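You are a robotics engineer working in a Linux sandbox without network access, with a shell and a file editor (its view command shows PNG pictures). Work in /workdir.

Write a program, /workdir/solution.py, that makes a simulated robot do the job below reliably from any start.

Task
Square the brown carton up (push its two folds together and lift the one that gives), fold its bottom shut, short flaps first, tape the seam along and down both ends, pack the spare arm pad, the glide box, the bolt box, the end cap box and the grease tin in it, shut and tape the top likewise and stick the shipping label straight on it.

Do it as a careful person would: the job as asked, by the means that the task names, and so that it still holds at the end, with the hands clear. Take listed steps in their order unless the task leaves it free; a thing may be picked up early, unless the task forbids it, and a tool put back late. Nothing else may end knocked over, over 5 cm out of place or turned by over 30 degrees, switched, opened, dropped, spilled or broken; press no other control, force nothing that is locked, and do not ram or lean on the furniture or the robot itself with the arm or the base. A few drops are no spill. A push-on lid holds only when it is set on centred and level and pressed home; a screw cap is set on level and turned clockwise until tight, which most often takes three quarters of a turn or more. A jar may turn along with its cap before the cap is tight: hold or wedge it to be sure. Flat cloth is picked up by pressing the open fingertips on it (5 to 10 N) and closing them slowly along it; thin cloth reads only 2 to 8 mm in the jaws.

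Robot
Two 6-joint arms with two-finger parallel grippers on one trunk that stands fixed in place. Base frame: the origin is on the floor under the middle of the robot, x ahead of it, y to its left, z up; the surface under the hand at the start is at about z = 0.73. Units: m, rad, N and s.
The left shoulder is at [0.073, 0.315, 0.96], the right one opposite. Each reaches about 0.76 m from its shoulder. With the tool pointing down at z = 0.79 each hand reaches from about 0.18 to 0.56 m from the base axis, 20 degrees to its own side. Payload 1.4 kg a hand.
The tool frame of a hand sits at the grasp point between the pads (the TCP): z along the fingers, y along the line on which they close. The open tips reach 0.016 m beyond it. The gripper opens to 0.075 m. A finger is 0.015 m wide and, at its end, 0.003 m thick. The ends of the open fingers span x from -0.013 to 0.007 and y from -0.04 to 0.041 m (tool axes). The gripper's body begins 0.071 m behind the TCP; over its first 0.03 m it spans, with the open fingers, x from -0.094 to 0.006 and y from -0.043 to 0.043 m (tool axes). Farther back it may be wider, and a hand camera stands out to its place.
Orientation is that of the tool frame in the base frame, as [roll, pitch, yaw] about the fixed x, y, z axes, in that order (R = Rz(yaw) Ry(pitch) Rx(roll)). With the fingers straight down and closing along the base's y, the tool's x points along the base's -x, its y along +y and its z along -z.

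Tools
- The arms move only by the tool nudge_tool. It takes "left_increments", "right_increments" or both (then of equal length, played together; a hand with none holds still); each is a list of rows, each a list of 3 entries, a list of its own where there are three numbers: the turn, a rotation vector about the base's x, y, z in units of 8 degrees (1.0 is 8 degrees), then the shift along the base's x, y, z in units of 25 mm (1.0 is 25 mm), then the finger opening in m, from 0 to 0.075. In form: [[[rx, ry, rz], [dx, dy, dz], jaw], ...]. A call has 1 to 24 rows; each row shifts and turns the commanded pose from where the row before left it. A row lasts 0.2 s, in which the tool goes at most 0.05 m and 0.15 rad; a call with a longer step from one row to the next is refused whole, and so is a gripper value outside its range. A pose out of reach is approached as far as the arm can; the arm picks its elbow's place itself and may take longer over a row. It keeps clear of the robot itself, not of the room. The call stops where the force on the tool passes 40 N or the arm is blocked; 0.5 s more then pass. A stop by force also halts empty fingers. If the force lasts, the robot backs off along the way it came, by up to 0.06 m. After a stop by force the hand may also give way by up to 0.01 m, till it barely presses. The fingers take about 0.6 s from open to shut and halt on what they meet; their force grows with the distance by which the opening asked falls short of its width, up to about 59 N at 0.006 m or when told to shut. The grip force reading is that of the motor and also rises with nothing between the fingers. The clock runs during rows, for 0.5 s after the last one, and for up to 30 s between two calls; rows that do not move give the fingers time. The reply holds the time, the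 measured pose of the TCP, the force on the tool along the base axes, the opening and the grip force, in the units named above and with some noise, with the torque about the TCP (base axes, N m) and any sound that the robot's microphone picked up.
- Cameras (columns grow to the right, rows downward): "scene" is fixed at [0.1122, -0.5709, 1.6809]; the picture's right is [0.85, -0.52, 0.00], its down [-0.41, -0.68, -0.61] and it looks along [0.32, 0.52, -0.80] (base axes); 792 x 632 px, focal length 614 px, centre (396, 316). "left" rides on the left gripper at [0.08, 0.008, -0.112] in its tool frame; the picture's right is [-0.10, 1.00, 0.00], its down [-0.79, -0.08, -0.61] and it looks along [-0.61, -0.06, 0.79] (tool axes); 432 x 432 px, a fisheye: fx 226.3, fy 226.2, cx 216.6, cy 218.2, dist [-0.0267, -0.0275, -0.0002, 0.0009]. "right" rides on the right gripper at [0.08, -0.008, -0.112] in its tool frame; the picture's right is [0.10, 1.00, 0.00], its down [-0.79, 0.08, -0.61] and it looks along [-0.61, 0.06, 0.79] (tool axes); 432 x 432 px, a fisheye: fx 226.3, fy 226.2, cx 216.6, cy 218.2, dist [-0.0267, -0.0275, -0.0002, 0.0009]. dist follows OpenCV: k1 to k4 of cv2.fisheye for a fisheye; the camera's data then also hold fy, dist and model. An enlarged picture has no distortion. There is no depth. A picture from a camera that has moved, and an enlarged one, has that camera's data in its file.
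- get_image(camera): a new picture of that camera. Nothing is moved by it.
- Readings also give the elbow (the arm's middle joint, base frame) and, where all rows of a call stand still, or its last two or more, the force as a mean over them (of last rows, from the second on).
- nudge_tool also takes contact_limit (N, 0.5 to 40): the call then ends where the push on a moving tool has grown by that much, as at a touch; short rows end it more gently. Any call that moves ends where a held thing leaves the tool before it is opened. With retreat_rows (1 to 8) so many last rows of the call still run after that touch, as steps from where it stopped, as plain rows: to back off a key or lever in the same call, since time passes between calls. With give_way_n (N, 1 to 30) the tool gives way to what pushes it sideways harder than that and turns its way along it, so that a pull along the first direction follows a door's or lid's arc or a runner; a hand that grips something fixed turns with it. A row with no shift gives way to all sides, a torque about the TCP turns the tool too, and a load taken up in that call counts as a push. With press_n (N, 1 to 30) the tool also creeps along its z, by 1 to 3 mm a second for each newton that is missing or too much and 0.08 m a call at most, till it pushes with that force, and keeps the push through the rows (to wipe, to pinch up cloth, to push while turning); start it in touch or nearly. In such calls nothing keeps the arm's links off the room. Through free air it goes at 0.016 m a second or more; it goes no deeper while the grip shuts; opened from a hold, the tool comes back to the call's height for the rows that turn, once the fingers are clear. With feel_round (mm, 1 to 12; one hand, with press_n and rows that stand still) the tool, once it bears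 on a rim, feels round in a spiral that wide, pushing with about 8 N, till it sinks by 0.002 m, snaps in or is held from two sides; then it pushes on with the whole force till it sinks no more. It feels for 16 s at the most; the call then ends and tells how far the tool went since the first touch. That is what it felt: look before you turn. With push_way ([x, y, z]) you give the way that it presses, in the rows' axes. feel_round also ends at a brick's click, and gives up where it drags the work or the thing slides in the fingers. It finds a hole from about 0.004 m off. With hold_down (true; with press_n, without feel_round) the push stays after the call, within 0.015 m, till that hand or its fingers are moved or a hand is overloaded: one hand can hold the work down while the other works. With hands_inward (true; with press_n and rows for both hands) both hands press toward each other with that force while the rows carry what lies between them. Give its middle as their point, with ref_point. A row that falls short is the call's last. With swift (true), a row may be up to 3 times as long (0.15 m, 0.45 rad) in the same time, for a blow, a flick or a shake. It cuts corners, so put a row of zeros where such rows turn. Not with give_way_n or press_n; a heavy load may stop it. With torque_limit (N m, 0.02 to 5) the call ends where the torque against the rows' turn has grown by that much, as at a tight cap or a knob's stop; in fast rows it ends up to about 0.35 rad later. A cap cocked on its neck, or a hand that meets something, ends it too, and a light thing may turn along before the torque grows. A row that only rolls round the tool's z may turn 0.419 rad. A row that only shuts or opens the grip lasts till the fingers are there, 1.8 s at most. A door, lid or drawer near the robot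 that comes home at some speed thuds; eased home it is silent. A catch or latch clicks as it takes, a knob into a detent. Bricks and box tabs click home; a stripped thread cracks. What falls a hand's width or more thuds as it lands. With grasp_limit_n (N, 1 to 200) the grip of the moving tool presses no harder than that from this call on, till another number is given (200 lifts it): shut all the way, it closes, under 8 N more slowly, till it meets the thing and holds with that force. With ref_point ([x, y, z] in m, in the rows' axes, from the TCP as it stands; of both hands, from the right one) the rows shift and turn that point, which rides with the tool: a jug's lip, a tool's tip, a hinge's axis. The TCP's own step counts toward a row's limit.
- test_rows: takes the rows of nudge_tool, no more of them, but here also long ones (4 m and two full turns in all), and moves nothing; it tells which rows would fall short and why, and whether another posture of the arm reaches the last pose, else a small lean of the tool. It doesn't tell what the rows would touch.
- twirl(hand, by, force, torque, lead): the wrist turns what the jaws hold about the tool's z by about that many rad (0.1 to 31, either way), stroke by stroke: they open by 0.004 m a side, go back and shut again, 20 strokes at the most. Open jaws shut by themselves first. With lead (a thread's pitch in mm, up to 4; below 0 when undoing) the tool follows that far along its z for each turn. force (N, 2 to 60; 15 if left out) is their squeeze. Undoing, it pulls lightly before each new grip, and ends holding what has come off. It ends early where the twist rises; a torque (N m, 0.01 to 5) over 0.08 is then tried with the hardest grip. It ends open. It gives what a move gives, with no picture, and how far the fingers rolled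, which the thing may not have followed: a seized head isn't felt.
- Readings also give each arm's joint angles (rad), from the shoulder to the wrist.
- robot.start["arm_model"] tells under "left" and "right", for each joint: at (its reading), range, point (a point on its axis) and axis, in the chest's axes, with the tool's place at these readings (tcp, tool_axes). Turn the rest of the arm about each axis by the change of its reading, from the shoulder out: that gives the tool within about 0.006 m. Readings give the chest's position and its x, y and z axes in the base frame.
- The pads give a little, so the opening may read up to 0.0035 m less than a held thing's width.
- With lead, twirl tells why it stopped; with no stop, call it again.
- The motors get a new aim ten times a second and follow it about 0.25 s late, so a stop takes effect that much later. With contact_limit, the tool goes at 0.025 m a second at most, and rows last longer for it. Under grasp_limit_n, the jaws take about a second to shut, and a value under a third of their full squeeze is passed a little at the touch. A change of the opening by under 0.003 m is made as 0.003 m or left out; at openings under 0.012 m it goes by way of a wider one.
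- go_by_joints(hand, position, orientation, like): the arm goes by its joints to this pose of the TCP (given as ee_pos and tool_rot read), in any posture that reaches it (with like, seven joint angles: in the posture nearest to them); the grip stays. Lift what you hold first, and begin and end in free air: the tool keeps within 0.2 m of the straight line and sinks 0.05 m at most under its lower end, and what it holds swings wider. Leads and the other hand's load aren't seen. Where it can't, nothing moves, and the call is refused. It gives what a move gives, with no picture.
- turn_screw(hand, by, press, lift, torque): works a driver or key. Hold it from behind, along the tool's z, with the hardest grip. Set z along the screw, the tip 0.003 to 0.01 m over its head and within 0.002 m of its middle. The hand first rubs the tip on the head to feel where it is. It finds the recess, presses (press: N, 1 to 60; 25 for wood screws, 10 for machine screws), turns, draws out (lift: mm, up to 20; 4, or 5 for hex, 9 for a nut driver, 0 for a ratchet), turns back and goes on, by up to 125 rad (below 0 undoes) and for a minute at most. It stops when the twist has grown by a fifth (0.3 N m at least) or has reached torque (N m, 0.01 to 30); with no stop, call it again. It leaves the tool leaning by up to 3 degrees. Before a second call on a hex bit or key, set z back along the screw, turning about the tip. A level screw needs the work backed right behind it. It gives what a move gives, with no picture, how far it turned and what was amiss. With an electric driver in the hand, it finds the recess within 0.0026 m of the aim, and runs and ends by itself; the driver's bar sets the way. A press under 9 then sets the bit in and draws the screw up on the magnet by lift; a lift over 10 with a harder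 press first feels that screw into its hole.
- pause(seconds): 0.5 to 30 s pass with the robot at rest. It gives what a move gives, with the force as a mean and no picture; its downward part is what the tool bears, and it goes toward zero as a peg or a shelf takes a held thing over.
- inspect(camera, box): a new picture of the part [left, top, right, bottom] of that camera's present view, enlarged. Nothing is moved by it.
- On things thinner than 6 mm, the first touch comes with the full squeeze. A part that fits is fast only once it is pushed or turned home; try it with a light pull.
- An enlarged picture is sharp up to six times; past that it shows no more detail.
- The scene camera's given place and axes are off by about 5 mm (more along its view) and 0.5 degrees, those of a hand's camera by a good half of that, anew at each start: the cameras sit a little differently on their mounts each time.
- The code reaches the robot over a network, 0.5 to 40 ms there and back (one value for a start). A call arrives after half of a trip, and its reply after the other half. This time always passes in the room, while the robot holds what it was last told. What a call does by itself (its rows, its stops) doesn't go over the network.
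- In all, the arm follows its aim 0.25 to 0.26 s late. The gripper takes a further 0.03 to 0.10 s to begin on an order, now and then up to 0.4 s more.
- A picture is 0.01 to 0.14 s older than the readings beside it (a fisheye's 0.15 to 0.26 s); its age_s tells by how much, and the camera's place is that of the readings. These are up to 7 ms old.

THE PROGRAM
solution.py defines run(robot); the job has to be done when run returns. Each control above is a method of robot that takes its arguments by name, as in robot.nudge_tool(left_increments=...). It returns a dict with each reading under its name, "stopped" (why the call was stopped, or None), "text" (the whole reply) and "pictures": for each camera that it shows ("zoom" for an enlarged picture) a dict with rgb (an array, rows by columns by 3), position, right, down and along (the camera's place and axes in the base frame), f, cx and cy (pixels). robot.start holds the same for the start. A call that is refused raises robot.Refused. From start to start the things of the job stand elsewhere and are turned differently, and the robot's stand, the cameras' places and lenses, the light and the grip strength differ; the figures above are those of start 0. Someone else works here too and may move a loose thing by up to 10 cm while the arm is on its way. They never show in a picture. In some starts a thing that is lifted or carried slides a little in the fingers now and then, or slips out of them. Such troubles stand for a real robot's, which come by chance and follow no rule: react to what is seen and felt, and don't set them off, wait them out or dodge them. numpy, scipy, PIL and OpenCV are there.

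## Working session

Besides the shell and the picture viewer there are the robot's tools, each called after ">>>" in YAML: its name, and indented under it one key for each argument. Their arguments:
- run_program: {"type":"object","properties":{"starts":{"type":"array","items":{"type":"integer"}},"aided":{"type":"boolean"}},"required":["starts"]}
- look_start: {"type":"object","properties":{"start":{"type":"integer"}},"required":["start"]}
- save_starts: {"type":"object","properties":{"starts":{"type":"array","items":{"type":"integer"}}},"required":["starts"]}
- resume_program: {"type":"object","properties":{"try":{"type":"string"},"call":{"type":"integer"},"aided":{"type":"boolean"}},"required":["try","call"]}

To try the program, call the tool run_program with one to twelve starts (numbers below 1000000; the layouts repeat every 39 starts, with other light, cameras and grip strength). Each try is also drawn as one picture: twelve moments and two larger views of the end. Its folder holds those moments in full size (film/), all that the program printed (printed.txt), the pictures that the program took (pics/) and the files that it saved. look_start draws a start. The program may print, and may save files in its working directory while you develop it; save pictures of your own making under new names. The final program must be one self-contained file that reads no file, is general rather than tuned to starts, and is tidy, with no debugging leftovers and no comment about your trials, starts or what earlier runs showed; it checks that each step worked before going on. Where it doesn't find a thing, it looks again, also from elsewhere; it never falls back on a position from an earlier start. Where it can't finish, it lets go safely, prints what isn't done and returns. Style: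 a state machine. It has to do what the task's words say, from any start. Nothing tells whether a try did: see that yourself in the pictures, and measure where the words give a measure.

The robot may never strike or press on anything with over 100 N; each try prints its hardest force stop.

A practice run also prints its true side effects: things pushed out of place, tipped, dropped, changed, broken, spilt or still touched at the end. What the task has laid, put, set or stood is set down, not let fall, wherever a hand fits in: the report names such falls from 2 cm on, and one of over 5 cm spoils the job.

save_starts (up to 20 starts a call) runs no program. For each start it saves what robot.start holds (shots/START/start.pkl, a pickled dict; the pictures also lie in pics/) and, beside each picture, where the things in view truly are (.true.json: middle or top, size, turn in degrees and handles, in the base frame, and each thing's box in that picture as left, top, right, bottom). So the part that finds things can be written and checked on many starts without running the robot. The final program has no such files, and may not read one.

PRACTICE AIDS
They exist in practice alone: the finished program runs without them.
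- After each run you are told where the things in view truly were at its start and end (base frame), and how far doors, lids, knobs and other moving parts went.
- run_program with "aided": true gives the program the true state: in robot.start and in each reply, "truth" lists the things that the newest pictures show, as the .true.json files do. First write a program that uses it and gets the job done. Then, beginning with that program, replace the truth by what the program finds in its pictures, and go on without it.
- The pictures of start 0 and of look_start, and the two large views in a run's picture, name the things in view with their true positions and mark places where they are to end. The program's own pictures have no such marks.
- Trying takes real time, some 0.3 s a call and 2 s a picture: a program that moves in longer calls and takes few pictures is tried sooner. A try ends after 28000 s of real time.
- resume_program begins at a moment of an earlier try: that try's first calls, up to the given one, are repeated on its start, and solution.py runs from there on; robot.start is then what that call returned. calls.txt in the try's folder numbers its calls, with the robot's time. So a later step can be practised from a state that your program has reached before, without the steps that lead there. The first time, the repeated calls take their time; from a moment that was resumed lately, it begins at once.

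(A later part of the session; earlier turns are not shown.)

```bash
cd /workdir; sed -n 1,330p src/job.py
```

```text
# ---------------------------------------------------------------- the job

LEANS = range(4, 60, 2)
TUBE_X, PIVOT, RETRIES = 0.548, 0.036, 0
# For each thing that is picked up: its width between the jaws, its weight and the squeeze that it bears.
HANDLING = {'gun': (0.022, 4.3, 200), 'spare arm pad': (0.048, 2.0, 12), 'glide box': (0.05, 2.4, 12),
            'bolt box': (0.04, 1.0, 12), 'grease tin': (0.052, 1.0, 12), 'end cap box': (0.055, 2.0, 12)}
# The load goes in as two stacks in the middle, out of the flaps' way: how far across, how high, turned by how much.
PACKING = {'spare arm pad': (0.034, 0.0, 90), 'glide box': (-0.034, 0.0, 90), 'bolt box': (0.034, 0.024, 90),
           'grease tin': (-0.034, 0.038, 90), 'end cap box': (0.034, 0.054, 0)}


class Job:
    """The states of the job: each does one step, checks it and names the next."""

    def __init__(self, robot):
        self.arms = Arms(robot)
        self.eyes = Eyes(robot, self.arms)
        self.home, self.packed, self.tries = {}, [], Counter()

    def travel(self, goals, jaws=None):
        held = [self.arms[hand].held.name for hand in HANDS if self.arms[hand].held]
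        self.arms.travel(goals, self.eyes.parts(*held), jaws)

    def park(self, *hands):
        self.travel({hand: park(hand) for hand in hands})

    def look_at_carton(self, *hands, **unsure):
        views = self.eyes.overlook(self.eyes.carton.middle()[:3, 3], 0.3) + self.eyes.look(*hands)
        return self.eyes.find_carton(views, **unsure)

    def look_at(self, name, *hands):
        return self.eyes.find(name, self.eyes.overlook(self.eyes.things[name][:3, 3], 0.25) + self.eyes.look(*hands))

    def expect(self, **changes):
        """Notes what a move should have made of the carton, for the next look to start from."""
        self.eyes.carton = self.eyes.carton._replace(**changes)

    def corridor(self, x):
        """The place midway between the two boards at x, turned along them."""
        lines = []
        for name, side in (('order board', 1), ('packing board', -1)):
            board = self.eyes.things[name]
            slope = np.tan(heading(board))
            across = SHAPES[name][0].half[1] * np.hypot(1, slope)
            lines.append((board[1, 3] + slope * (x - board[0, 3]) - side * across, np.arctan(slope)))
        return level(x, *np.mean(lines, 0))

    def station(self):
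        """Where the carton stands while it is shut and taped: there both hands get at its flaps and its seam."""
        x, y = 0.46 if self.packed else 0.42, np.clip(self.corridor(0.45)[1, 3], -0.05, 0.04)
        return level(x, y, (54 + 130 * y) * DEG)

    def gun_rest(self):
        """Where the gun lies between its uses: on its board and across the arm, so that it can be taken either way round."""
        things, rests = self.eyes.things, []
        for across in np.linspace(-0.005, 0.035, 9):
            x, y, z = apply(things['packing board'], (-0.115, across, BOARD + GUN_HEIGHT))
            bearing = np.arctan2(y - SHOULDER['right'][1], x - SHOULDER['right'][0])
            rests.append(level(x, y, bearing + 67 * DEG, z) @ shift(-SHAPES['gun'][0].pose[:3, 3] * [1, 1, 0]))
        return max(rests, key=lambda rest: min(clearance(moved(rest, GUN_BALLS), placed(things['feeder'], SHAPES['feeder'])), 0.01))

    def take(self, hand, name, grips):
        """Picks a thing up from above, by that one of the grips which the arm reaches best."""
        arms, arm = self.arms, self.arms[hand]
        width, weight, squeeze = HANDLING[name]
        pose, seen = None, self.eyes.things[name]
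        while pose is None or pieces_between(pose, seen, 0.02, 0.25) > 1:
            pose = seen
            grip = arm.easiest(lambda grip: pose @ grip, grips, 0.5)
            self.travel({hand: arm.above(pose @ grip, 0.08)}, {hand: min(width + 0.028, 0.075)})
            seen = self.look_at(name, hand)
        for height, step in ((0.035, 0.03), (0.0, 0.012)):
            arms.move({hand: raised(seen @ grip, height)}, step)
            arms.settle(hand)
        arms.stay(5, jaws={hand: 0}, grasp_limit_n=squeeze)
        say('grip', hand)  # dev
        if abs(arms.opening(hand) - width) > 0.006:
            raise Trouble(f'the jaws missed the {name}')
        balls = GUN_BALLS if name == 'gun' else cover(SHAPES[name][0])
        arm.held = Held(name, inv(arms.pose(hand)) @ seen, balls, weight)
        arms.move({hand: arm.above(arm.goal, 0.05)})

    def put(self, hand, pose, wider):
        """Sets down what a hand holds close over its place, and opens the jaws by so much."""
        arms, arm = self.arms, self.arms[hand]
        name, goal = arm.held.name, pose @ inv(arm.held.pose)
        arms.move({hand: raised(goal, 0.012)}, 0.018)
        arms.settle(hand)
        arms.move({hand: raised(goal, -0.003)}, 0.006)
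        say('set', hand)  # dev
        self.eyes.things[name], arm.held, arm.point = pose, None, TIP * Z
        arms.stay(3, jaws={hand: HANDLING[name][0] + wider})

    def put_gun(self, pose):
        arm = self.arms['right']
        self.travel(dict(right=arm.above(pose @ inv(arm.held.pose), 0.05)))
        self.eyes.find_held('right', self.eyes.overlook(pose[:3, 3], 0.25) + self.eyes.look('right'))
        self.put('right', pose, 0.028)
        self.arms.move(dict(right=arm.above(arm.goal, 0.08)))
        if pieces_between(self.look_at('gun', 'right'), pose, 0.03, 0.3) > 1:
            raise Trouble("the gun doesn't lie where it was set")

    def haul(self, spots, start, goal, press):
        """Takes a thing over the table from start to goal by fingertips at spots(hand, place), which push as press() tells."""
        arms, hands = self.arms, list(press())

        def lags():
            return np.array([(arms[h].goal - arms.pose(h))[:3, 3] * [1, 1, 0] for h in hands])

        arms.play({h: [spots(h, start)] * 3 for h in hands}, pushes=press())
        count, at_rest, pulls = pieces_between(start, goal, 0.03, 0.15), lags(), np.zeros((len(hands), 3))
        for k in range(count + 4):
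            places = [blend(start, goal, min(1, (k + i / 3) / count)) for i in (1, 2, 3)]
            arms.play({h: [spots(h, place) for place in places] for h in hands}, rest=0,
                      pushes={h: press()[h] + pull for h, pull in zip(hands, pulls)})
            note('  haul', lag=((lags() - at_rest) * 1000).round()[:, :2].ravel(), pull=pulls[:, :2].ravel())  # dev
            if k >= count - 1 and np.abs(lags() - at_rest).max() < 0.006:
                break
            pulls = np.clip(pulls + 90 * (lags() - at_rest), -9, 9)
        arms.ease_off(*hands)

    def drag(self, spots, start, goal, press):
        """Drags a flat thing under fingertips that spots(hand, place, height) sets on it."""
        arms = self.arms
        arms.move({h: [spots(h, start, 0.015), spots(h, start, -0.002)] for h in press}, 0.012)
        self.haul(lambda h, place: spots(h, place, -0.002), start, goal, lambda: {h: -press[h] * Z for h in press})
        arms.move({h: arms[h].above(arms.pose(h), 0.05) for h in press})

    def move_board(self, goal, spot, press):
        """Drags the order board, with what lies on it, under a fingertip set so far ahead of its middle."""
        arm, things = self.arms['left'], self.eyes.things
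        before = things['order board']
        spot *= np.sign(before[0, 0])

        def tip(hand, place, height):
            point = apply(place, (spot, 0, BOARD + height))
            return arm.eased(lambda lean: slanted(hand, np.eye(4), point, lean, 0, Y if goal[1, 3] < 0.33 else -Y))

        self.travel(dict(left=tip('left', before, 0.06)), dict(left=0))
        self.drag(tip, self.look_at('order board', 'left'), goal, dict(left=press))
        for name in ITEMS[len(self.packed):]:
            things[name] = goal @ inv(before) @ things[name]
        things['order board'] = goal
        found = self.look_at('order board', 'left')
        for name in ITEMS[len(self.packed):]:
            things[name] = found @ inv(goal) @ things[name]
        if pieces_between(found, goal, 0.03, 0.4) > 1:
            raise Trouble("the order board didn't follow")

    def clasp(self, height, goal, goal_height):
        """Sets both hands' fingertips on the long walls of the standing carton. Returns their poses by place and height."""
        arms, place = self.arms, self.eyes.carton.place
        ends = ((place, height), (goal, goal_height))
        swings = {h: arms[h].easiest(lambda s: [on_long_wall(h, *end, s) for end in ends], sorted(range(-40, 75, 5), key=lambda s: abs(s - first)))
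                  for h, first in (('left', 45), ('right', 20))}

        def tips(hand, place, height, out=0.0, spin=0):
            return on_long_wall(hand, place, height, swings[hand] - SIDE[hand] * spin, out)

        self.travel({h: tips(h, place, height + 0.02, 0.03) for h in HANDS}, dict(left=0, right=0))
        place = self.look_at_carton(*HANDS, flaps=0.05).place
        arms.move({h: tips(h, place, height, 0.015) for h in HANDS})
        arms.settle(*HANDS)
        arms.move({h: tips(h, place, height) for h in HANDS}, 0.008)
        return tips

    def inward(self, force):
        """Pushes of the two hands toward each other."""
        way = unit(self.arms.tip('right') - self.arms.tip('left'))
        return dict(left=force * way, right=-force * way)

    def unclasp(self):
        arms, out = self.arms, self.inward(-0.025)
        arms.ease_off(*HANDS)
        arms.move({h: [shift(out[h] + up * Z) @ arms[h].goal for up in (0.003, 0.03)] for h in HANDS})

    def slide(self, goal):
        """Slides the standing carton to a place, unless it is there."""
        for _ in range(3):
            if pieces_between(self.look_at_carton(flaps=0.05).place, goal, 0.012, 0.09) == 1:
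                return
            tips = self.clasp(0.08, goal, 0.08)
            self.haul(lambda h, place: tips(h, place, 0.08), self.eyes.carton.place, goal, lambda: self.inward(8))
            self.unclasp()
            self.expect(place=goal)
        if pieces_between(self.look_at_carton(flaps=0.05).place, goal, 0.025, 0.17) > 1:
            raise Trouble("the carton doesn't slide to its place")

    def roomiest(self, places, others):
        """The first of some places at which the standing carton has room beside the other things."""
        rim = edge_points(box(shift(0, 0, 0.02), (WIDTH + 2 * CARD, 2 * END, 0.03), BROWN), 0.02)[0]
        return max(places, key=lambda place: min(clearance(moved(place, np.column_stack([rim, 0 * rim[:, 0]])), others), 0.02))

    def survey(self):
        """Finds everything, and learns from the same pictures how arms and cameras stray."""
        arms, eyes = self.arms, self.eyes
        self.park(*HANDS)
        views = eyes.look(*CAMERAS)
        eyes.first_look(views)
        eyes.calibrate(views, (14, 10, 7, 5, 3))
        eyes.find_small_things(views)
        middle = eyes.carton.middle()[:3, 3]
        for view in SURVEY:
            self.travel({h: arms[h].eased(lambda more: survey_pose(h, middle, view, more), range(0, 50, 5)) for h in HANDS})
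            views += eyes.look(*HANDS)
        self.travel({hand: park(hand) for hand in HANDS}, dict(left=0, right=0))
        eyes.calibrate(views, (10, 7, 5, 3))
        eyes.find_small_things(views[:3] + views[-2:])
        met = eyes.calibrate(views, (4, 3, 2, 1.5, 1.3))
        note('survey', met=met, views=views)  # dev
        if met < WELL_MET:
            raise Trouble("the pictures don't agree")
        return 'turn_gun'

    def turn_gun(self):
        """Turns the gun on its board, out of the carton's way and to where it can be taken for taping."""
        if not self.arms['right'].held:
            self.take('right', 'gun', [CARRYING_GRIP])
            self.home.setdefault('gun', self.eyes.things['gun'])
        self.put_gun(self.gun_rest())
        return 'centre'

    def centre(self):
        """Drags the flat carton to the middle between the boards, where there is room at both folds."""
        arms = self.arms
        place = self.look_at_carton().place
        goal = self.corridor(TUBE_X) @ shift(0, WIDTH / 2 - 0.004, 0)
        spots = dict(left=(-0.02, 0.07, 0.01), right=(-0.02, -0.13, 0.014))

        def tips(hand, place, height, lean=None):
            return slanted(hand, place, spots[hand] + height * Z, lean or leans[hand], 10)

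        leans = {h: arms[h].easiest(lambda lean: [tips(h, p, 0.04, lean) for p in (place, goal)], LEANS) for h in HANDS}
        self.travel({h: tips(h, place, 0.04) for h in HANDS}, dict(left=0, right=0))
        self.drag(tips, self.look_at_carton(*HANDS).place, shift(0.012 * X) @ goal, dict(left=4, right=4))
        self.expect(place=goal)
        if pieces_between(self.look_at_carton(*HANDS).place, goal, 0.02, 0.1) > 1:
            raise Trouble("the carton isn't between the boards")
        return 'squeeze'

    def at_fold(self, hand, place, y, z):
        """Shut fingertips beside the lying carton, toed in so that one corner of them meets its fold."""
        tilt, toe = dict(left=(24, 8), right=(16, -4))[hand]
        toed = place @ shift(-0.03, y, 0) @ turn(toe * DEG * Z)
        return self.arms[hand].eased(lambda lean: slanted(hand, toed, z * Z, lean, tilt), LEANS)

    def touch_down(self, place, spots):
        """Sets fingertips on the table beside the carton's folds, and tells where they are from its place."""
        arms = self.arms
        arms.move({h: self.at_fold(h, place, y, 0.02) for h, y in spots.items()})
        arms.settle(*spots)
        arms.move({h: self.at_fold(h, place, y, -0.002) for h, y in spots.items()}, 0.008)
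        arms.stay(2, pushes={h: -3 * Z for h in spots})
        return {h: apply(inv(place), arms.tip(h)) for h in spots}

    def squeeze(self):
        """Pushes the folds together till the carton gives, and lifts the right one."""
        arms, spots = self.arms, dict(left=LEFT_FOLD + 0.008, right=RIGHT_FOLD - 0.01)
        self.travel({h: self.at_fold(h, self.eyes.carton.place, spots[h], 0.035) for h in HANDS}, dict(left=0, right=0))
        place = self.look_at_carton(*HANDS).place
        floor = self.touch_down(place, spots)['right'][2]

        def at(hand):
            return apply(inv(place), arms.tip(hand))

        # Only a push on the lower edge of the upper layer opens the carton: any higher or lower just tilts it.
        aim = floor + 0.012
        for _ in range(4):
            arms.move(dict(right=[self.at_fold('right', place, RIGHT_FOLD - out, aim) for out in (0.013, 0.008)]), 0.005,
                      pushes=dict(right=0 * Z))
            arms.move(dict(right=self.at_fold('right', place, RIGHT_FOLD + 0.009, aim)), 0.005)
            too_high = at('right')[2] - floor - 0.0102
            note('clamp', left=at('left') * 1000, right=at('right') * 1000, floor=floor * 1000, over=(at('right')[2] - floor) * 1000, span=(at('left') - at('right'))[1] * 1000)  # dev
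            if abs(too_high) < 0.0018:
                break
            aim -= 0.8 * too_high
        stop, grip, across = at('left'), at('right'), place[:3, 1]

        def press(force, openings, step=0.008):
            """Lifts the right fold under a push, and tells how much nearer the hands are than that push explains."""
            rights = [self.at_fold('right', place, *(grip + right_fold(a) + 0.00033 * force * Y)[1:]) for a in openings]
            arms.move(dict(left=self.at_fold('left', place, stop[1] - 0.00033 * force, stop[2] - 0.003), right=rights), step,
                      pushes=dict(left=-3 * Z - force * across, right=force * across))
            return np.linalg.norm(stop - grip) - np.linalg.norm(at('left') - at('right')) - 0.0008 * force

        most = min(17 + 4 * self.tries['squeeze'], 29)
        for force, opening in [(4, 2), (7, 3), (7, 11)] + [(force, 11) for force in np.linspace(10, most, most // 3 - 2)]:
            nearer = press(force, [opening])
            peek('f%d nearer %.1f' % (force, nearer * 1000))  # dev
            if nearer > 0.012:
                raise Trouble('a fingertip slipped off its fold')
        for force, opening in ((12, 16), (10, 22), (7, 35)):
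            nearer = press(force, [opening])
        peek('gave nearer %.1f' % (nearer * 1000))  # dev
        if nearer > 0.009:
            press(4, (40, 45, 50), 0.012)
            press(2, range(55, 86, 5), 0.012)
            peek('upright')  # dev
        press(0, range(80 if nearer > 0.009 else 30, 10, -10), 0.025)
        arms.ease_off(*HANDS)
        arms.move(dict(left=raised(arms.pose('left'), 0.04), right=shift(0.04 * Z - 0.015 * across) @ arms.pose('right')))
        guesses = [self.eyes.carton._replace(opening=a * DEG) for a in (4, 20)]
        if self.look_at_carton(*HANDS, guesses=guesses, opening=0.1).opening < 10 * DEG:
            raise Trouble("the carton didn't give")
        return 'square_up'

    def square_up(self):
        """Lifts the right fold till the carton is square, and on past that, so that it stays open."""
        arms, carton = self.arms, self.eyes.carton
        right, start = arms['right'], max(carton.opening / DEG - 5, 12)

        def held(place, opening, out=0.0):
            return right.eased(lambda lean: cradle(place, opening, lean, out), range(14, 60, 2))

        self.travel(dict(left=self.at_fold('left', carton.place, LEFT_FOLD + 0.008, 0.035),
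                         right=raised(held(carton.place, start, 0.02), 0.02)), dict(left=0, right=CRADLE_JAW))
        place = self.look_at_carton(*HANDS, opening=0.05).place
        stop = self.touch_down(place, dict(left=LEFT_FOLD + 0.008))['left']
        arms.move(dict(right=held(place, start, 0.02)), 0.015)
        arms.move(dict(right=held(place, start, -0.005)), 0.01)
        place, across = place @ shift(0, stop[1] - LEFT_FOLD - 0.006, 0), place[:3, 1]
        arms.play(dict(right=[held(place, a) for a in np.arange(start + 3, 62, 4)]), pushes=dict(right=3 * across))
        arms.play(dict(right=[held(place, a) for a in range(62, 91, 4)]), pushes=dict(right=1.5 * across - 2 * Z))
        peek('ninety')  # dev
        arms.move(dict(left=self.at_fold('left', place, LEFT_FOLD + 0.006, 0.018), right=held(place, 90)), 0.008,
                  pushes=dict(left=0 * Z, right=1.5 * across - Z))
        place = place @ shift(0, np.clip(self.station()[1, 3] - place[1, 3], -0.16, 0), 0)
```

```bash
cd /workdir; sed -n 330,703p src/job.py
```

```text
        place = place @ shift(0, np.clip(self.station()[1, 3] - place[1, 3], -0.16, 0), 0)
        arms.move(dict(left=self.at_fold('left', place, LEFT_FOLD + 0.004, 0.018), right=held(place, 90)), 0.012,
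                  pushes=dict(left=-2.5 * across, right=2 * across - Z))
        self.expect(place=place, opening=np.pi / 2)
        carton = self.look_at_carton(*HANDS, opening=0.15)
        if carton.opening < 70 * DEG:
            raise Trouble('the right fold slipped out of the hand')
        place = carton.place
        arms.play(dict(right=[held(place, a) for a in range(91, 96)]), pushes=dict(right=2 * across - 6 * Z))
        peek('shifted')  # dev
        arms.move(dict(left=self.at_fold('left', place, LEFT_FOLD + 0.06, 0.05)), pushes=dict(left=0 * Z))
        self.park('left')
        peek('alone')  # dev
        arms.play(dict(right=[held(place, a) for a in range(99, 115, 3)]), pushes=dict(right=across - 6 * Z))
        peek('114')  # dev
        arms.play(dict(right=[held(place, a) for a in range(116, 141, 4)]), pushes=dict(right=-2 * Z), rest=10)
        peek('over')  # dev
        arms.play(dict(right=[raised(held(place, a), 0.006) for a in range(136, 110, -4)]), pushes=dict(right=0 * Z), rest=0)
        arms.move(dict(right=right.above(held(place, 111), 0.06)), 0.015)
        guesses = [self.eyes.carton._replace(opening=a * DEG) for a in (25, 50, 75, 100)]
        if not 60 * DEG < self.look_at_carton(*HANDS, guesses=guesses, opening=0.15).opening < 115 * DEG:
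            raise Trouble("the carton doesn't stay square")
        return 'stand_up'

    def stand_up(self):
        """Takes the tube by its two short bottom flaps and stands it at the station, bottom up."""
        arms, carton, end = self.arms, self.eyes.carton, self.station()
        slopes = {h: arms[h].easiest(lambda s: pinch(h, carton.middle(), carton.opening, s, -0.015), range(26, 70, 2), 0.06)
                  for h in HANDS}
        self.travel({h: pinch(h, carton.middle(), carton.opening, slopes[h], -0.015) for h in HANDS}, dict(left=0.04, right=0.04))
        carton = self.look_at_carton(*HANDS, opening=0.1)
        for depth in (-0.01, PINCH_DEPTH):
            arms.move({h: pinch(h, carton.middle(), carton.opening, slopes[h], depth) for h in HANDS}, 0.012)
            arms.settle(*HANDS)
        arms.stay(5, jaws=dict(left=0, right=0), grasp_limit_n=20)
        say('pinch')  # dev
        start = level(*carton.middle()[:2, 3], heading(carton.place))

        def hold(hand, angle, lift):
            return pinch(hand, tipped(start, end, angle, lift), np.pi / 2, slopes[hand])

        def carry(stages):
            arms.move({h: [hold(h, *stage) for stage in stages] for h in HANDS})
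            say('carried')  # dev
            peek('carried')  # dev
            if min(map(arms.opening, HANDS)) < 0.001:
                raise Trouble('a flap slipped out of the jaws')

        carry([(a, 0.015) for a in range(4, 45, 4)] + [(48, 0.008), (50, 0)])
        for hand in HANDS:
            arms.stay(2, jaws={hand: 0.016})
            slopes[hand] = arms[hand].easiest(lambda s: [pinch(hand, tipped(start, end, a, 0.01), np.pi / 2, s) for a in (50, 80, 90)],
                                              sorted(range(-40, 28, 4), key=lambda s: abs(s + 24)))
            arms.move({hand: hold(hand, 50, 0)})
            arms.stay(4, jaws={hand: 0})
        carry([(a, min(0.014, (a - 46) / 1000)) for a in range(54, 91, 4)] + [(90, 0.003)])
        arms.stay(2, jaws=dict(left=0.03, right=0.03))
        arms.move({h: arms[h].above(arms[h].goal, 0.04) for h in HANDS})
        self.expect(place=end, stance=ON_FLAPS, opening=np.pi / 2)
        self.look_at_carton(*HANDS, opening=0.15)
        return 'fold_short'

    def fold_short(self):
        """Folds the short flaps in, and keeps them bent well past flat till they hardly spring back."""
        arms, carton = self.arms, self.eyes.carton

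        def at(hand, angle, *more):
            return arms[hand].eased(lambda lean: on_short_flap(hand, centre, angle, lean, *more))

        def reached(hand):
            _, y, z = apply(inv(centre), arms.tip(hand))
            inward, up = LENGTH / 2 - SIDE[hand] * y, z - CREASES[1]
            return (np.arctan2(inward, up) + np.arcsin(0.007 / np.hypot(inward, up))) / DEG

        centre, first = carton.centre(), dict(zip(HANDS, np.clip(carton.flaps[1::2] / DEG, 0, 80)))
        self.travel({h: at(h, first[h], 0.068, 0.025) for h in HANDS}, dict(left=0, right=0))
        centre = self.look_at_carton(*HANDS, opening=0.05).centre()
        arms.move({h: at(h, first[h], 0.068, 0.02) for h in HANDS})
        arms.play({h: [at(h, a) for a in np.linspace(first[h], 140, 29)] for h in HANDS})
        aim = dict(left=150, right=150)
        pushes = {h: 2.5 * unit(SIDE[h] * centre[:3, 1] - 0.8 * Z) for h in HANDS}
        for _ in range(4):
            arms.play({h: [at(h, aim[h])] * 3 for h in HANDS}, pushes=pushes)
            peek('bend %.0f %.0f' % tuple(map(reached, HANDS)))  # dev
            if min(map(reached, HANDS)) > 147:
                break
            aim = {h: aim[h] + np.clip(151 - reached(h), 0, 8) for h in HANDS}
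        arms.wait(30)
        peek('held')  # dev
        arms.play({h: [at(h, a) for a in range(140, 59, -10)] for h in HANDS}, pushes={h: 0 * Z for h in HANDS})
        self.expect(opening=np.pi / 2, flaps=vec(0, 90, 0, 90) * DEG)
        if self.look_at_carton(*HANDS, opening=0.03, flaps=0.1).flaps[1::2].min() < 80 * DEG:
            raise Trouble('a short flap springs up too far')
        return 'fold_long'

    def fold_long(self):
        """Folds the long flaps by turns, each hand bracing the carton against the other, and creases them."""
        arms, centre = self.arms, self.eyes.carton.centre()

        def at(hand, angle, reach, *more):
            return arms[hand].eased(lambda lean: on_long_flap(hand, centre, angle, reach, lean, *more))

        self.travel(dict(left=at('left', 0, 0.075, 0.025), right=at('right', 0, 0.052, 0.025)), dict(left=0, right=0))
        centre = self.look_at_carton(*HANDS, flaps=0.05).centre()
        arms.move(dict(left=at('left', 0, 0.075, 0.02), right=at('right', 0, 0.052, 0.02)))
        # For the back flap and then the front one: its angle, how far from its crease it is pushed, and how hard.
        keys = np.array([(0, 0.075, 0, 0, 0.05, 0), (16, 0.075, 5.2, 10, 0.05, 5), (34, 0.074, 5.4, 10, 0.05, 4.5),
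                         (24, 0.074, 2, 4, 0.05, 2), (24, 0.05, 2, 4, 0.075, 1.5), (30, 0.05, 6, 16, 0.075, 5.2),
                         (30, 0.05, 5, 50, 0.072, 5.5), (30, 0.072, 4, 48, 0.072, 5), (50, 0.07, 5.6, 52, 0.07, 5.6),
                         (70, 0.067, 5.8, 70, 0.067, 5.8), (90, 0.066, 6, 90, 0.066, 6)]).reshape(-1, 2, 3)
        for a, b in zip(keys, keys[1:]):
            rows = dict(zip(HANDS, np.linspace(a, b, int(max(np.abs(b - a)[:, 0].max(), 12) / 4) + 1)[1:].swapaxes(0, 1)))
            arms.play({h: [at(h, angle, reach) for angle, reach, _ in rows[h]] for h in HANDS}, rest=0,
                      pushes={h: [-push * (SIDE[h] * np.cos(angle * DEG) * centre[:3, 0] + np.sin(angle * DEG) * Z)
                                  for angle, _, push in rows[h]] for h in HANDS})
            if b[0, 0] in (34, 50, 90) or b[1, 0] == 50:  # dev
                peek('stroke %d %d' % (b[0, 0], b[1, 0]))  # dev
        arms.wait(15)
        arms.move({h: [shift(SIDE[h] * out * centre[:3, 0] + up * Z) @ arms[h].goal for out, up in ((0.015, 0.04), (0.03, 0.08))]
                   for h in HANDS}, pushes={h: 0 * Z for h in HANDS})
        guesses = [self.eyes.carton._replace(flaps=vec(a, 90, a, 90) * DEG) for a in (10, 50)]
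        if self.look_at_carton(*HANDS, guesses=guesses, flaps=0.15).flaps[::2].min() < 35 * DEG:
            raise Trouble("a long flap didn't fold")
        return 'tape'

    def tape(self):
        """Holds the long flaps shut and runs the gun up one end, along the seam and down the other end."""
        arms, eyes, gun = self.arms, self.eyes, self.arms['right']
        if not gun.held:
            self.park('left')
            self.take('right', 'gun', [TAPING_GRIP])
        centre, steer, wall, top = eyes.carton.centre(), 0.0, END + ROLLER_RADIUS, LID + ROLLER_RADIUS

        def aim(y, z, pitch):
            return rolling(centre @ shift(steer, 0, 0), y, z, pitch) @ inv(gun.held.pose)

        def look():
            views = eyes.overlook(centre[:3, 3], 0.35) + eyes.look(*HANDS)
            eyes.find_held('right', views)
            gun.point = apply(gun.held.pose, ROLLER)
            return eyes.find_carton(views, flaps=0.05).centre()

        def roll(stations, push, hold=None):
            """Takes the roller through stations (y, z, pitch) with a push (y, z), steering it onto the seam."""
            nonlocal steer
            pushes = dict(right=centre[:3, 1:3] @ push)
            if hold:
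                pushes['left'] = centre[:3, 1:3] @ hold
            for station in stations:
                arms.move({**{h: arms[h].goal for h in pushes}, 'right': aim(*station)}, 0.012, pushes=pushes, rest=1)
                off = apply(inv(centre), arms.tip('right'))
                steer = np.clip(steer - 0.5 * off[0], -0.03, 0.03)
                note('  roll', at=(off * 1000).round(), steer=round(steer * 1000), F=centre[:3, :3].T @ arms.force('right'), heard=arms.heard[-1])  # dev

        self.travel(dict(left=raised(on_both_flaps(centre, 52)[0], 0.035), right=aim(-wall - 0.035, 0.02, 88)), dict(left=0.072))
        centre = look()
        arms.move(dict(left=raised(on_both_flaps(centre, 52)[0], 0.025)))
        arms.settle('left')
        angles = np.arange(48, 93, 4)
        poses, jaws = zip(*(on_both_flaps(centre, a) for a in angles))
        arms.play(dict(left=poses), dict(left=jaws), dict(left=-np.outer(np.interp(angles, (52, 90), (0, 13)), Z)))
        self.expect(flaps=np.full(4, np.pi / 2))
        centre = look()
        arms.move(dict(right=aim(-wall - 0.01, 0.001, 88)))
        arms.settle('right')
        heard = len(arms.heard)
        roll([(-wall, 0.001, 88)], (3, 0), (-1.5, -13))
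        roll([(-wall, z, 88) for z in np.linspace(0.001, 0.05, 6)], (6, 0.5), (-3, -13))
        roll([(-wall, LID + 0.004, 88)], (1, 0), (0, -13))
        roll([(-END - 0.006, top + 0.002, 86), (-END + 0.008, top + 0.002, 84)], (0, 0))
        roll([(y, top, 82) for y in np.linspace(-0.115, -0.01, 11)], (1, -7))
        arms.move(dict(left=shift(0.02 * centre[:3, 1] + 0.03 * Z) @ arms['left'].goal), pushes=dict(left=0 * Z))
        arms.move(dict(left=brace(centre, 0.03)), jaws=dict(left=0))
        centre = look()
        arms.move(dict(left=brace(centre, 0.003)), 0.01)
        arms.stay(2, pushes=dict(left=-12 * Z))
        roll([(y, top, np.interp(y, (0, 0.12), (78, 44))) for y in np.linspace(0, 0.115, 12)], (1, -7))
        roll([(0.117, top, 44), (END + 0.006, top + 0.002, 42), (wall + 0.002, LID + 0.002, 40), (wall + 0.002, LID - 0.008, 40)], (0, 0))
        roll([(wall, LID - 0.008, 38)], (-3, 0), (1.5, -12))
        roll(np.linspace((wall, LID - 0.008, 38), (wall, -0.003, 41), 6), (-6, -0.5), (3, -12))
        for pitch in range(45, 75, 4):
            roll([(wall, -0.003, pitch)], (-5, 0))
            if 'snap' in arms.heard[-1]:
                break
        note('taped', rips=sum('rip' in sound for sound in arms.heard[heard:]), snaps=sum('snap' in sound for sound in arms.heard[heard:]))  # dev
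        roll([(wall + 0.02, 0.015, 52)], (0, 0), (0, -12))
        arms.move(dict(left=brace(centre, 0.04)), pushes=dict(left=0 * Z))
        self.park('left')
        arms.move(dict(right=aim(wall + 0.01, 0.11, 55)))
        return 'lay_gun'

    def lay_gun(self):
        """Lays the gun on its board, turned as it was taken."""
        self.put_gun(self.gun_rest())
        self.look_at_carton('left', flaps=0.1)
        return 'turn_over' if self.eyes.carton.stance == ON_FLAPS else 'turn_carton'

    def turn_over(self):
        """Lifts the carton by two points below its middle, so that it swings bottom down, and sets it down."""
        arms, eyes = self.arms, self.eyes
        grip, high = CREASES[0] + FLAP - PIVOT, 0.178
        goal = self.station()
        tips = self.clasp(grip, goal, high)
        place = eyes.carton.place
        arms.stay(3, pushes=self.inward(10))
        arms.move({h: [tips(h, place, grip + 0.024), tips(h, goal, grip + 0.044, 0, 10)] for h in HANDS}, 0.012)
        arms.move({h: tips(h, goal, high, 0, 15) for h in HANDS}, 0.008)
        arms.wait(2)
        say('up')  # dev
        peek('up')  # dev
        arms.move({h: tips(h, goal, 0.12, 0, 15) for h in HANDS}, 0.012)
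        arms.move({h: tips(h, goal, LID + PIVOT - 0.003, 0, 15) for h in HANDS}, 0.008)
        say('down')  # dev
        self.unclasp()
        guesses = [eyes.carton._replace(place=goal, stance=ON_BOTTOM, flaps=np.zeros(4)), eyes.carton._replace(place=goal)]
        if self.look_at_carton(*HANDS, guesses=guesses, flaps=0.05).stance != ON_BOTTOM:
            raise Trouble("the carton didn't turn over")
        return 'fetch_board'

    def fetch_board(self):
        """Brings the carton and the order board to where the left hand reaches straight down to both."""
        things = self.eyes.things
        board = self.look_at('order board')
        self.home.setdefault('order board', board)
        too_far = max(np.linalg.norm((things[name][:3, 3] - SHOULDER['left'])[:2]) for name in ITEMS[len(self.packed):]) - 0.49
        goal = shift(-max(too_far, 0), 0, 0) @ board
        boards = placed(goal, SHAPES['order board']) + self.eyes.parts('carton')
        self.slide(self.roomiest([level(0.375, y, (49 + 100 * y) * DEG) for y in np.linspace(0.04, -0.05, 10)], boards))
        self.park('right')
        if too_far > 0.01:
            self.move_board(goal, -0.153, 12)
        return 'pack'

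    def pack(self):
        """Takes the next thing from the order board and sets it in the carton."""
        arms, eyes, arm, name = self.arms, self.eyes, self.arms['left'], ITEMS[len(self.packed)]
        across, height, yaw = PACKING[name]
        if not arm.held:
            grip = tool((0.008, 0, 2 * SHAPES[name][0].half[2] + 0.001), -Z, -X)
            self.take('left', name, [turn((yaw + a) * DEG * Z) @ grip for a in range(90, 450, 90 if SHAPES[name][0].disc else 180)])

        def spot():
            place = eyes.carton.place @ shift(across, 0, 2 * CARD + height)
            return level(*place[:2, 3], heading(place @ tool(0 * Z, -Z, Y) @ arm.held.pose), place[2, 3])

        def over(pose, *heights):
            return [arm.above(pose, TABLE + z - pose[2, 3]) for z in heights]

        self.travel(dict(left=over(spot() @ inv(arm.held.pose), 0.24)[0]))
        views = eyes.overlook(eyes.carton.middle()[:3, 3], 0.3) + eyes.look('left')
        eyes.find_held('left', views)
        eyes.find_carton(views, flaps=0.05)
        arms.move(dict(left=over(spot() @ inv(arm.held.pose), 0.24, 0.21)))
        arms.settle('left')
        arms.move(dict(left=over(spot() @ inv(arm.held.pose), 0.18, 0.15, 0.125)), 0.018)
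        self.put('left', spot(), 0.01)
        arms.move(dict(left=over(arm.goal, 0.125, 0.15, 0.18)), 0.02)
        inside = apply(inv(eyes.carton.place), eyes.find(name, eyes.look('left'))[:3, 3])
        arms.move(dict(left=over(arm.goal, 0.23)))
        if abs(inside[0]) > WIDTH / 2 or abs(inside[1]) > LENGTH / 2:
            raise Trouble(f"the {name} isn't in the carton")
        self.packed.append(name)
        del eyes.things[name]
        return 'pack' if len(self.packed) < len(ITEMS) else 'return_board'

    def return_board(self):
        """Pushes the order board back, and slides the carton to the station."""
        home = self.home['order board']
        if pieces_between(self.look_at('order board'), home, 0.015, 0.4) > 1:
            self.move_board(home, 0.0, 7)
        self.slide(self.station())
        return 'fold_short'

    def turn_carton(self):
        """Turns the carton's seam toward the robot, as the label will lie in the hand."""
        y = np.clip(self.corridor(0.48)[1, 3], -0.06, 0.04)
        self.slide(level(0.48, y, (98 + 100 * y) * DEG))
        self.park('left')
        return 'return_gun'

    def return_gun(self):
        """Turns the gun back to how it lay."""
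        if not self.arms['right'].held:
            self.take('right', 'gun', [CARRYING_GRIP])
        self.put_gun(self.home['gun'])
        return 'label'

    def label(self):
        """Draws the label off its feeder and lays it on the carton, beside the seam."""
        arms, eyes, label = self.arms, self.eyes, self.eyes.things['label']

        def spot():
            return eyes.carton.centre() @ shift(-0.04, 0, LID) @ turn(-np.pi / 2 * Z)

        def at(label, back, up, grip):
            return label @ shift(-back, 0, up) @ grip

        grips = [label_grip(slope, yaw) for slope in (20, 28, 36, 44) for yaw in (0, -8, -16, 8)]
        grip = arms['right'].easiest(lambda grip: [at(label, 0.045, 0.01, grip), at(spot(), 0.04, 0.01, grip)], grips)
        self.travel(dict(right=at(label, 0.045, 0.02, grip)), dict(right=0.03))
        label = self.look_at('label', 'right')
        for back in (0.03, 0.0):
            arms.move(dict(right=at(label, back, 0, grip)), 0.01)
            arms.settle('right')
        arms.stay(5, jaws=dict(right=0), grasp_limit_n=20)
        say('pinch', 'right')  # dev
        arms.move(dict(right=[at(label, 0.02, 0.015, grip), at(label, 0.04, 0.04, grip)]), 0.008)
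        arms.move(dict(right=at(label, 0.04, 0.11, grip)))
        arms.move(dict(right=at(spot(), 0, 0.095, grip)))
        self.look_at_carton('right')
        arms.move(dict(right=at(spot(), 0, 0.07, grip)))
        arms.settle('right')
        peek('over', 0.15)  # dev
        arms.move(dict(right=at(spot(), 0, 0.007, grip)), 0.008)
        peek('down', 0.15)  # dev
        arms.stay(3, jaws=dict(right=0.008))
        arms.move(dict(right=[at(spot(), 0.03, 0.01, grip), at(spot(), 0.04, 0.06, grip)]), 0.008)
        eyes.things['label'] = spot()
        return 'press_label'

    def press_label(self):
        """Presses the label down from end to end, and checks that it sits straight."""
        arms, eyes = self.arms, self.eyes

        def tips(along, height):
            return arms['right'].eased(lambda lean: slanted('right', eyes.things['label'], (along, 0, height), lean, 0))

        self.travel(dict(right=tips(0, 0.06)), dict(right=0.045))
        label = self.look_at('label', 'right')
        for along in (0, 0.042, -0.042):
            arms.move(dict(right=[tips(along, 0.015), tips(along, -0.002)]), 0.015)
            arms.stay(3, pushes=dict(right=-8 * Z))
            arms.move(dict(right=tips(along, 0.015)), pushes=dict(right=0 * Z))
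        self.park(*HANDS)
        if abs((inv(self.look_at_carton().place) @ label)[0, 0]) > np.sin(10 * DEG):
            print("The label doesn't sit straight.")
        return None

    def recover(self):
        """Takes the pushes off, lets go of all but a held thing, and draws the hands back."""
        arms = self.arms
        for arm in arms.arm.values():
            if arm.held and arms.opening(arm.hand) < HANDLING[arm.held.name][0] - 0.008:
                self.eyes.things[arm.held.name] = self.eyes.things[arm.held.name]
                arm.held = None
            arm.point = TIP * Z
        arms.ease_off(*HANDS)
        arms.stay(3, jaws={h: arms[h].jaw if arms[h].held else min(arms.opening(h) + 0.012, 0.075) for h in HANDS})
        arms.move({h: [arms[h].above(arms[h].goal @ shift(0, 0, -0.02), up) for up in (0.01, 0.06)] for h in HANDS}, 0.02)
        self.park(*HANDS)


AFTER_TROUBLE = {'fold_long': 'fold_short'}


def run(robot):
    job, state = Job(robot), 'survey'
    job, state = spy(job, state)  # dev
    while state:
        try:
            state = getattr(job, state)()
            state = mark(state)  # dev
        except Trouble as trouble:
            print(f'{state}: {trouble}')
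            peek('TROUBLE %s %s' % (state, trouble))  # dev
            job.tries[state] += 1
            try:
                job.recover()
            except Trouble as more:
                print(more)
                return
            if job.tries[state] > RETRIES:
                return
            state = AFTER_TROUBLE.get(state, state)
```

```bash
cd /workdir; cat src/poses.py src/shapes.py; ls runs/072_start19 runs/072_start19/pics; cat runs/072_start19/log.txt | tail -8
```

```text
# ---------------------------------------------------------------- where the hands go

LEFT_FOLD, RIGHT_FOLD = LENGTH / 2, -LENGTH / 2 - WIDTH
LID, END, CRADLE_JAW, PINCH_DEPTH = CREASES[0] + CARD, LENGTH / 2 + CARD, 0.06, 0.018
PINCHED = CREASES[1] + FLAP - PINCH_DEPTH
CARRYING_GRIP = tool((-0.075, -0.015, -0.004), (np.tan(10 * DEG), 0, -1), -X)
TAPING_GRIP = tool((-0.075, -0.015, -0.004), (np.tan(12 * DEG), 0, -1), X)
GUN_BALLS = np.vstack([chain((-0.14, -0.015, 0), (-0.03, -0.015, 0), 0.019, 6),
                       chain(ROLLER - 0.016 * Z, ROLLER + 0.016 * Z, 0.014, 3), [[0.11, -0.025, 0, 0.028]],
                       [(0.036 + 0.03 * np.cos(a), 0.0095 + 0.03 * np.sin(a), 0, 0.028) for a in np.arange(8) * np.pi / 4]])
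# Views for matching arms and cameras: the fingertips from the carton's middle, forward lean, inward tilt, roll.
SURVEY = (((-0.03, 0.17, 0.045), 10, 30, 0), ((0.0, 0.13, 0.12), 20, 40, 85), ((0.0, 0.26, 0.16), 10, -15, -70),
          ((-0.06, 0.14, 0.17), 55, 10, 20), ((-0.02, 0.33, 0.15), 10, 0, 10))


def slanted(hand, place, point, lean, tilt, camera=-X):
    """Fingertips at a point of a place, pointing down, ahead by lean and toward the other hand by tilt (degrees)."""
    return place @ poke(point, (np.tan(lean * DEG), -SIDE[hand] * np.tan(tilt * DEG), -1), camera)


def park(hand):
    return slanted(hand, np.eye(4), (0.335, SIDE[hand] * 0.42, 0.985), 14, 6)


def survey_pose(hand, middle, view, more):
    (x, y, z), lean, tilt, roll = view
    pose = slanted(hand, level(np.clip(middle[0], 0.42, 0.44), middle[1], 0), (x, SIDE[hand] * y, z), lean + more, tilt)
    return pose @ turn(SIDE[hand] * roll * DEG * Z)


def right_fold(opening):
    """How far the right fold goes left and up as the lying carton opens (degrees)."""
    a = opening * DEG
    return WIDTH * vec(0, np.cos(FLAT) - np.cos(a), np.sin(a) - np.sin(FLAT)) - CARD * np.sin(a) * Y


def cradle(place, opening, lean, out=0.0):
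    """The right hand's open jaws over the lying carton's upper right corner."""
    tilt = np.interp(opening, (40, 93, 111), (25, 32, 6))
    sin, cos = np.sin(tilt * DEG), np.cos(tilt * DEG)
    sunk = np.interp(opening, (60, 90, 93, 111), (CRADLE_JAW * sin * sin / cos, 0, 0, -0.009))
    corner = vec(0, RIGHT_FOLD, 0.014) + right_fold(opening)
    return slanted('right', place, corner + (0, CRADLE_JAW / 2 * cos + sunk - out, -CRADLE_JAW / 2 * sin), lean, tilt)


def pinch(hand, middle, opening, slope, depth=PINCH_DEPTH):
    """Jaws round the edge of a short flap of the open tube, sloping down to the front wall by so many degrees."""
    wall = middle @ wall_frames(opening)[2 - SIDE[hand]]
    way = vec(np.cos(slope * DEG), -SIDE[hand] * np.sin(slope * DEG), 0)
    return wall @ poke((depth - CREASES[1] - FLAP, 0, 0), way, -SIDE[hand] * Y)


def tipped(start, end, angle, lift):
    """The tube's middle on its way from lying at start to standing at end, as it turns over its far flaps' edges."""
    first, a = apply(start, -PINCHED * X), angle * DEG
    spot = [np.interp(angle, (0, 50, 90), way) for way in zip(first, (0.375, end[1, 3]), end[:2, 3])]
    yaw = np.interp(angle, (0, 50, 90), (heading(start), 0, heading(end)))
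    z = TABLE + (PINCHED + CREASES[0] + FLAP) * np.sin(a) + (WIDTH / 2 + CARD) * np.cos(a) + lift
    return level(spot[0], spot[1], yaw, z) @ turn(a * Y) @ shift(PINCHED * X)


def on_flap(angle, reach, half, crease, off):
    """How far from the standing carton's middle, and how high over it, fingertips are that touch a flap."""
    sin, cos = np.sin(angle * DEG), np.cos(angle * DEG)
    return half - reach * sin + off * cos, crease + reach * cos + off * sin


def on_short_flap(hand, centre, angle, lean, reach=None, off=0.007):
    """Fingertips on a short flap; as it goes down, the hand's camera swings outward, clear of the long flaps."""
    y, z = on_flap(angle, reach or np.interp(angle, (0, 60, 140), (0.068, 0.062, 0.056)), LENGTH / 2, CREASES[1], off)
    tilt, roll = dict(left=(24, 90), right=(17, -75))[hand]
    swung = np.interp(angle, (45, 95), (0, 1))
    return slanted(hand, centre, (0.015 * (swung - 1), SIDE[hand] * y, z), lean, np.interp(angle, (90, 120), (25, tilt)),
                   rot(-swung * roll * DEG * Z) @ -X)


def on_long_flap(hand, centre, angle, reach, lean, off=0.007):
    """The left hand works the back flap and the right hand the front one."""
    x, z = on_flap(angle, reach, WIDTH / 2, CREASES[0], off)
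    if hand == 'left':
        return slanted(hand, centre, (x, 0.06, z), lean, 45, Y)
    return slanted(hand, centre, (-x, 0.06, z), 35 + lean / 2, 30)


def on_both_flaps(centre, angle):
    """The left hand's pose and opening for holding both long flaps down."""
    x, z = on_flap(angle, 0.064, WIDTH / 2, CREASES[0], 0.007)
    return slanted('left', centre, (0, 0.06, z), 0, 45, Y), min(0.075, 2 * x - 0.003)


def brace(centre, height):
    """The left fingertips on the shut carton, beside the gun's way."""
    return slanted('left', centre, (0.06, 0.08, LID + height), -35, 55, Y)


def rolling(centre, y, z, pitch):
    """The gun with its roller at a point over the seam, trailing its nose, which points down by so many degrees."""
    return centre @ shift(0, y, z) @ turn(-np.pi / 2 * Z) @ turn(pitch * DEG * Y) @ turn(np.pi / 2 * X) @ shift(-ROLLER)


def on_long_wall(hand, place, height, swing, out=0.0):
    """Shut fingertips against the middle of a long wall of the standing carton, swung along it by so many degrees."""
    side, sin, cos = SIDE[hand], np.sin(50 * DEG), np.cos(50 * DEG)
    way = vec(-side * cos, -side * sin * np.sin(swing * DEG), -sin * np.cos(swing * DEG))
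    pose = place @ poke((side * (WIDTH / 2 + 0.009 + out), 0, height), way, -place[0, :3])
    return pose @ turn(dict(left=20, right=60)[hand] * DEG * Z)


def label_grip(slope, yaw):
    """Jaws round the near end of the label, sloping down and turned to the left by so many degrees."""
    return shift(-0.039 * X) @ turn(yaw * DEG * Z) @ poke(0 * X, (1, 0, -np.tan(slope * DEG)), -Y)


# ---------------------------------------------------------------- the things, as boxes and discs

TABLE, BOARD = 0.73, 0.012
LENGTH, WIDTH, CARD, FLAP, SLOT = 0.24, 0.17, 0.004, 0.086, 0.007
CREASES = (0.051, 0.047)
ROLLER, ROLLER_RADIUS = vec(0.1415, -0.0505, 0.002), 0.012
GREY, BROWN, WOOD, AMBER, RED, BLUE, GREEN, BLACK, WHITE = range(9)
LYING, ON_FLAPS, ON_BOTTOM = range(3)

Part = namedtuple('Part', 'pose half colour disc')


def box(pose, size, colour):
    return Part(pose, np.asarray(size, float) / 2, colour, False)


def disc(pose, diameter, height, colour):
    return Part(pose, vec(diameter, diameter, height) / 2, colour, True)


def placed(pose, parts):
    return [part._replace(pose=pose @ part.pose) for part in parts]


def level(x, y, yaw, z=TABLE):
    return frame(rot(yaw * Z), (x, y, z))


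def heading(pose):
    return np.arctan2(pose[1, 0], pose[0, 0])


def slid(pose, x):
    """A pose shifted by x[:2] on the table and turned by x[2] about its own upright."""
    return shift(x[0], x[1], 0) @ turn(x[2] * Z, pose[:3, 3]) @ pose


# Each thing's frame lies under it, on what it stands on; the gun's lies in its middle, with x toward its nose.
SHAPES = {
    'order board': [box(shift(0, 0, BOARD / 2), (0.34, 0.2, BOARD), WOOD)],
    'packing board': [box(shift(0, 0, BOARD / 2), (0.34, 0.28, BOARD), WOOD)],
    'spare arm pad': [box(shift(0, 0, 0.012), (0.158, 0.047, 0.023), BLACK)],
    'glide box': [box(shift(0, 0, 0.019), (0.075, 0.05, 0.038), BLUE)],
    'bolt box': [box(shift(0, 0, 0.015), (0.06, 0.04, 0.03), RED)],
    'end cap box': [box(shift(0, 0, 0.017), (0.055, 0.04, 0.034), AMBER)],
    'grease tin': [disc(shift(0, 0, 0.015), 0.052, 0.03, GREEN)],
    'feeder': [box(shift(0, 0, 0.037), (0.106, 0.119, 0.074), BLACK)],
    'label': [box(np.eye(4), (0.114, 0.076, 0.001), WHITE)],
    'gun': [disc(shift(0.036, 0.0095, 0.002), 0.107, 0.047, AMBER), disc(shift(0.036, 0.0095, 0.006), 0.072, 0.04, RED),
            box(shift(-0.089, -0.016, 0.001), (0.125, 0.02, 0.027), RED), disc(shift(ROLLER), 0.024, 0.047, AMBER),
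            disc(shift(ROLLER + 0.001 * Z), 0.022, 0.05, BLACK),
            box(shift(0.1137, 0.0007, 0.002) @ turn(-49.6 * DEG * Z), (0.114, 0.001, 0.047), AMBER)],
}
GUN_HEIGHT, LABEL_ON_FEEDER = 0.029, shift(-0.031, 0, 0.075)


def wall_frames(opening):
    """The frames of the front, left, back and right wall: x along the tube, y along the wall, z inward.

    They are given from the tube's middle, with y toward the left wall and z toward the back wall."""
    rise = WIDTH * vec(0, -np.cos(opening), np.sin(opening))
    corners = np.array([-LENGTH * Y - rise, LENGTH * Y - rise, LENGTH * Y + rise, -LENGTH * Y + rise]) / 2
    frames = []
    for a, b in zip(corners, np.roll(corners, -1, 0)):
        along = unit(b - a)
        inward = vec(0, -along[2], along[1])
        frames.append(frame(np.column_stack([X, along, inward]), (a + b) / 2 - inward * CARD / 2))
    return frames


class Carton(namedtuple('Carton', 'place stance opening flaps')):
    """The carton. Its place lies on the table, under the front wall when it lies and else under its middle, with y
    along the long walls. The flaps' angles are those of the end that faces the robot or faces up."""

    def middle(self):
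        if self.stance == LYING:
            return self.place @ shift(0, 0, CARD / 2) @ inv(wall_frames(self.opening)[0])
        height = CREASES[0] + (FLAP if self.stance == ON_FLAPS else CARD)
        return self.place @ shift(0, 0, height) @ turn(np.pi / 2 * Y)

    def centre(self):
        """The standing carton's middle, with z up."""
        return raised(self.place, self.middle()[2, 3] - TABLE)

    def parts(self):
        parts, far_end = [], np.pi / 2 if self.stance == ON_BOTTOM else 0.0
        for i, wall in enumerate(wall_frames(self.opening)):
            span, crease = (LENGTH, WIDTH)[i % 2], CREASES[i % 2]
            parts.append(box(wall, (2 * crease, span, CARD), BROWN))
            for end, angle in ((-1, self.flaps[i]), (1, far_end)):
                hinge = wall @ shift(end * crease, 0, CARD / 2) @ turn(-end * angle * Y)
                parts.append(box(hinge @ shift(end * FLAP / 2, 0, -CARD / 2), (FLAP, span - SLOT, CARD), BROWN))
        return placed(self.middle(), parts)


def clearance(balls, parts):
    """The least gap between any of the balls and any of the parts."""
    if not parts:
        return 1.0
    poses, half = np.array([part.pose for part in parts]), np.array([part.half for part in parts])
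    local = np.einsum('pji,pbj->pbi', poses[:, :3, :3], balls[:, :3] - poses[:, None, :3, 3])
    beyond = np.abs(local) - half[:, None]
    discs = np.array([part.disc for part in parts])
    beyond[discs, :, 0] = np.hypot(local[discs, :, 0], local[discs, :, 1]) - half[discs, :1]
    beyond[discs, :, 1] = -1
    return (np.linalg.norm(np.maximum(beyond, 0), axis=2) + np.minimum(beyond.max(2), 0) - balls[:, 3]).min()
runs/072_start19:
calls.txt
film
film.png
log.txt
n0199_find.pkl
pics
printed.txt
solution.py

runs/072_start19/pics:
226_right.json
226_right.png
229_zoom.json
229_zoom.png
230_zoom.json
230_zoom.png
231_right.json
231_right.png
233_zoom.json
233_zoom.png
235_zoom.json
235_zoom.png
237_zoom.json
237_zoom.png
240_zoom.json
240_zoom.png
242_zoom.json
242_zoom.png
244_zoom.json
244_zoom.png
199 find met [0.44 0.44] gun at 0.373 -0.292 0.771 73 err -3.0 1.9 -0.1 mm 1.2 deg
200 right rows 2 dp [-6.6 4.1 2.3] dq [ 0.4 -3.6 -1.5 37.9 3.6 -6.2] told [ -6.4 24.2 17.8 -54.3 -19.2 21.1] q [-27.5 23.9 122.2 36.3 11.4 77. ] lead [-1. 1. 1. -1. -0.8 1. ] F [ 1.4 -0.2 -1.8] [0.3, 0.1, 7.2]
202 right rows 1 dp [0.3 0.1 1.3] dq [-2.5 -2.3 -1. 1.8 6.4 -7.2] told [ -3.5 22.9 17.3 -51.8 -22. 28.3] q [-27.7 24. 122.3 34.2 11.6 77. ] lead [-1. 1. 1. -1. -0.8 1. ] F [ 0.3 0.4 -1.5] [-0.3, 2.1, 6.6]
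204 right rows 1 dp [ 0.3 -0.1 1.3] dq [-2.9 -3.3 0.4 0.5 6.5 -3.6] told [ -3.1 23.8 15.9 -50.5 -26.5 31.9] q [-27.7 23.9 122.3 34.2 11.6 77.2] lead [-1. 1. 1. -1. -1. 1.] F [ 0.2 0.5 -1.5] [0.4, 1.5, 6.0]
206 right rows 3 dp [21.2 -6.1 25. ] dq [-16.2 -55. -25.9 1.9 62.6 0.2] told [ 10.2 75.6 42.2 -51.9 -82.6 28.1] q [-28.5 26.8 122.5 26.7 14.8 77.4] lead [-1. 1. 1. -1. -1. 1.] F [ 2.1 3.5 -14.1] [-3.5, -1.0, 19.0]
208 right rows 1 dp [21.3 -4. 22.6] dq [-16.8 -51.5 -11. -23.5 76.5 2.1] told [ 22.8 101.5 53.2 -26.5 -126.5 26.3] q [-28.5 27. 123.3 25.3 15.6 77.5] lead [ 1. 1. 1. -1. -1. 1.] F [ 1.1 3.3 -13.3] [-4.0, -4.4, 26.7]
210 right rows 1 dp [20. -2.6 22.2] dq [-15.1 -50.1 -10.7 -17.9 76.9 1.1] told [ 37.9 100.1 60.7 35.9 -126.9 27.2] q [-28.4 27.1 123.3 25.6 15.6 77.4] lead [ 1. 1. 1. 1. -1. 1.] F [ 1.1 3. -12.9] [-3.6, -5.5, 25.3]
212    ! nudge_tool {'stopped': 'stopped in row 1 (right hand): the force on the tool passed its limit at 40 N (the readings are from after the stop); the commanded pose is now the measured 
```

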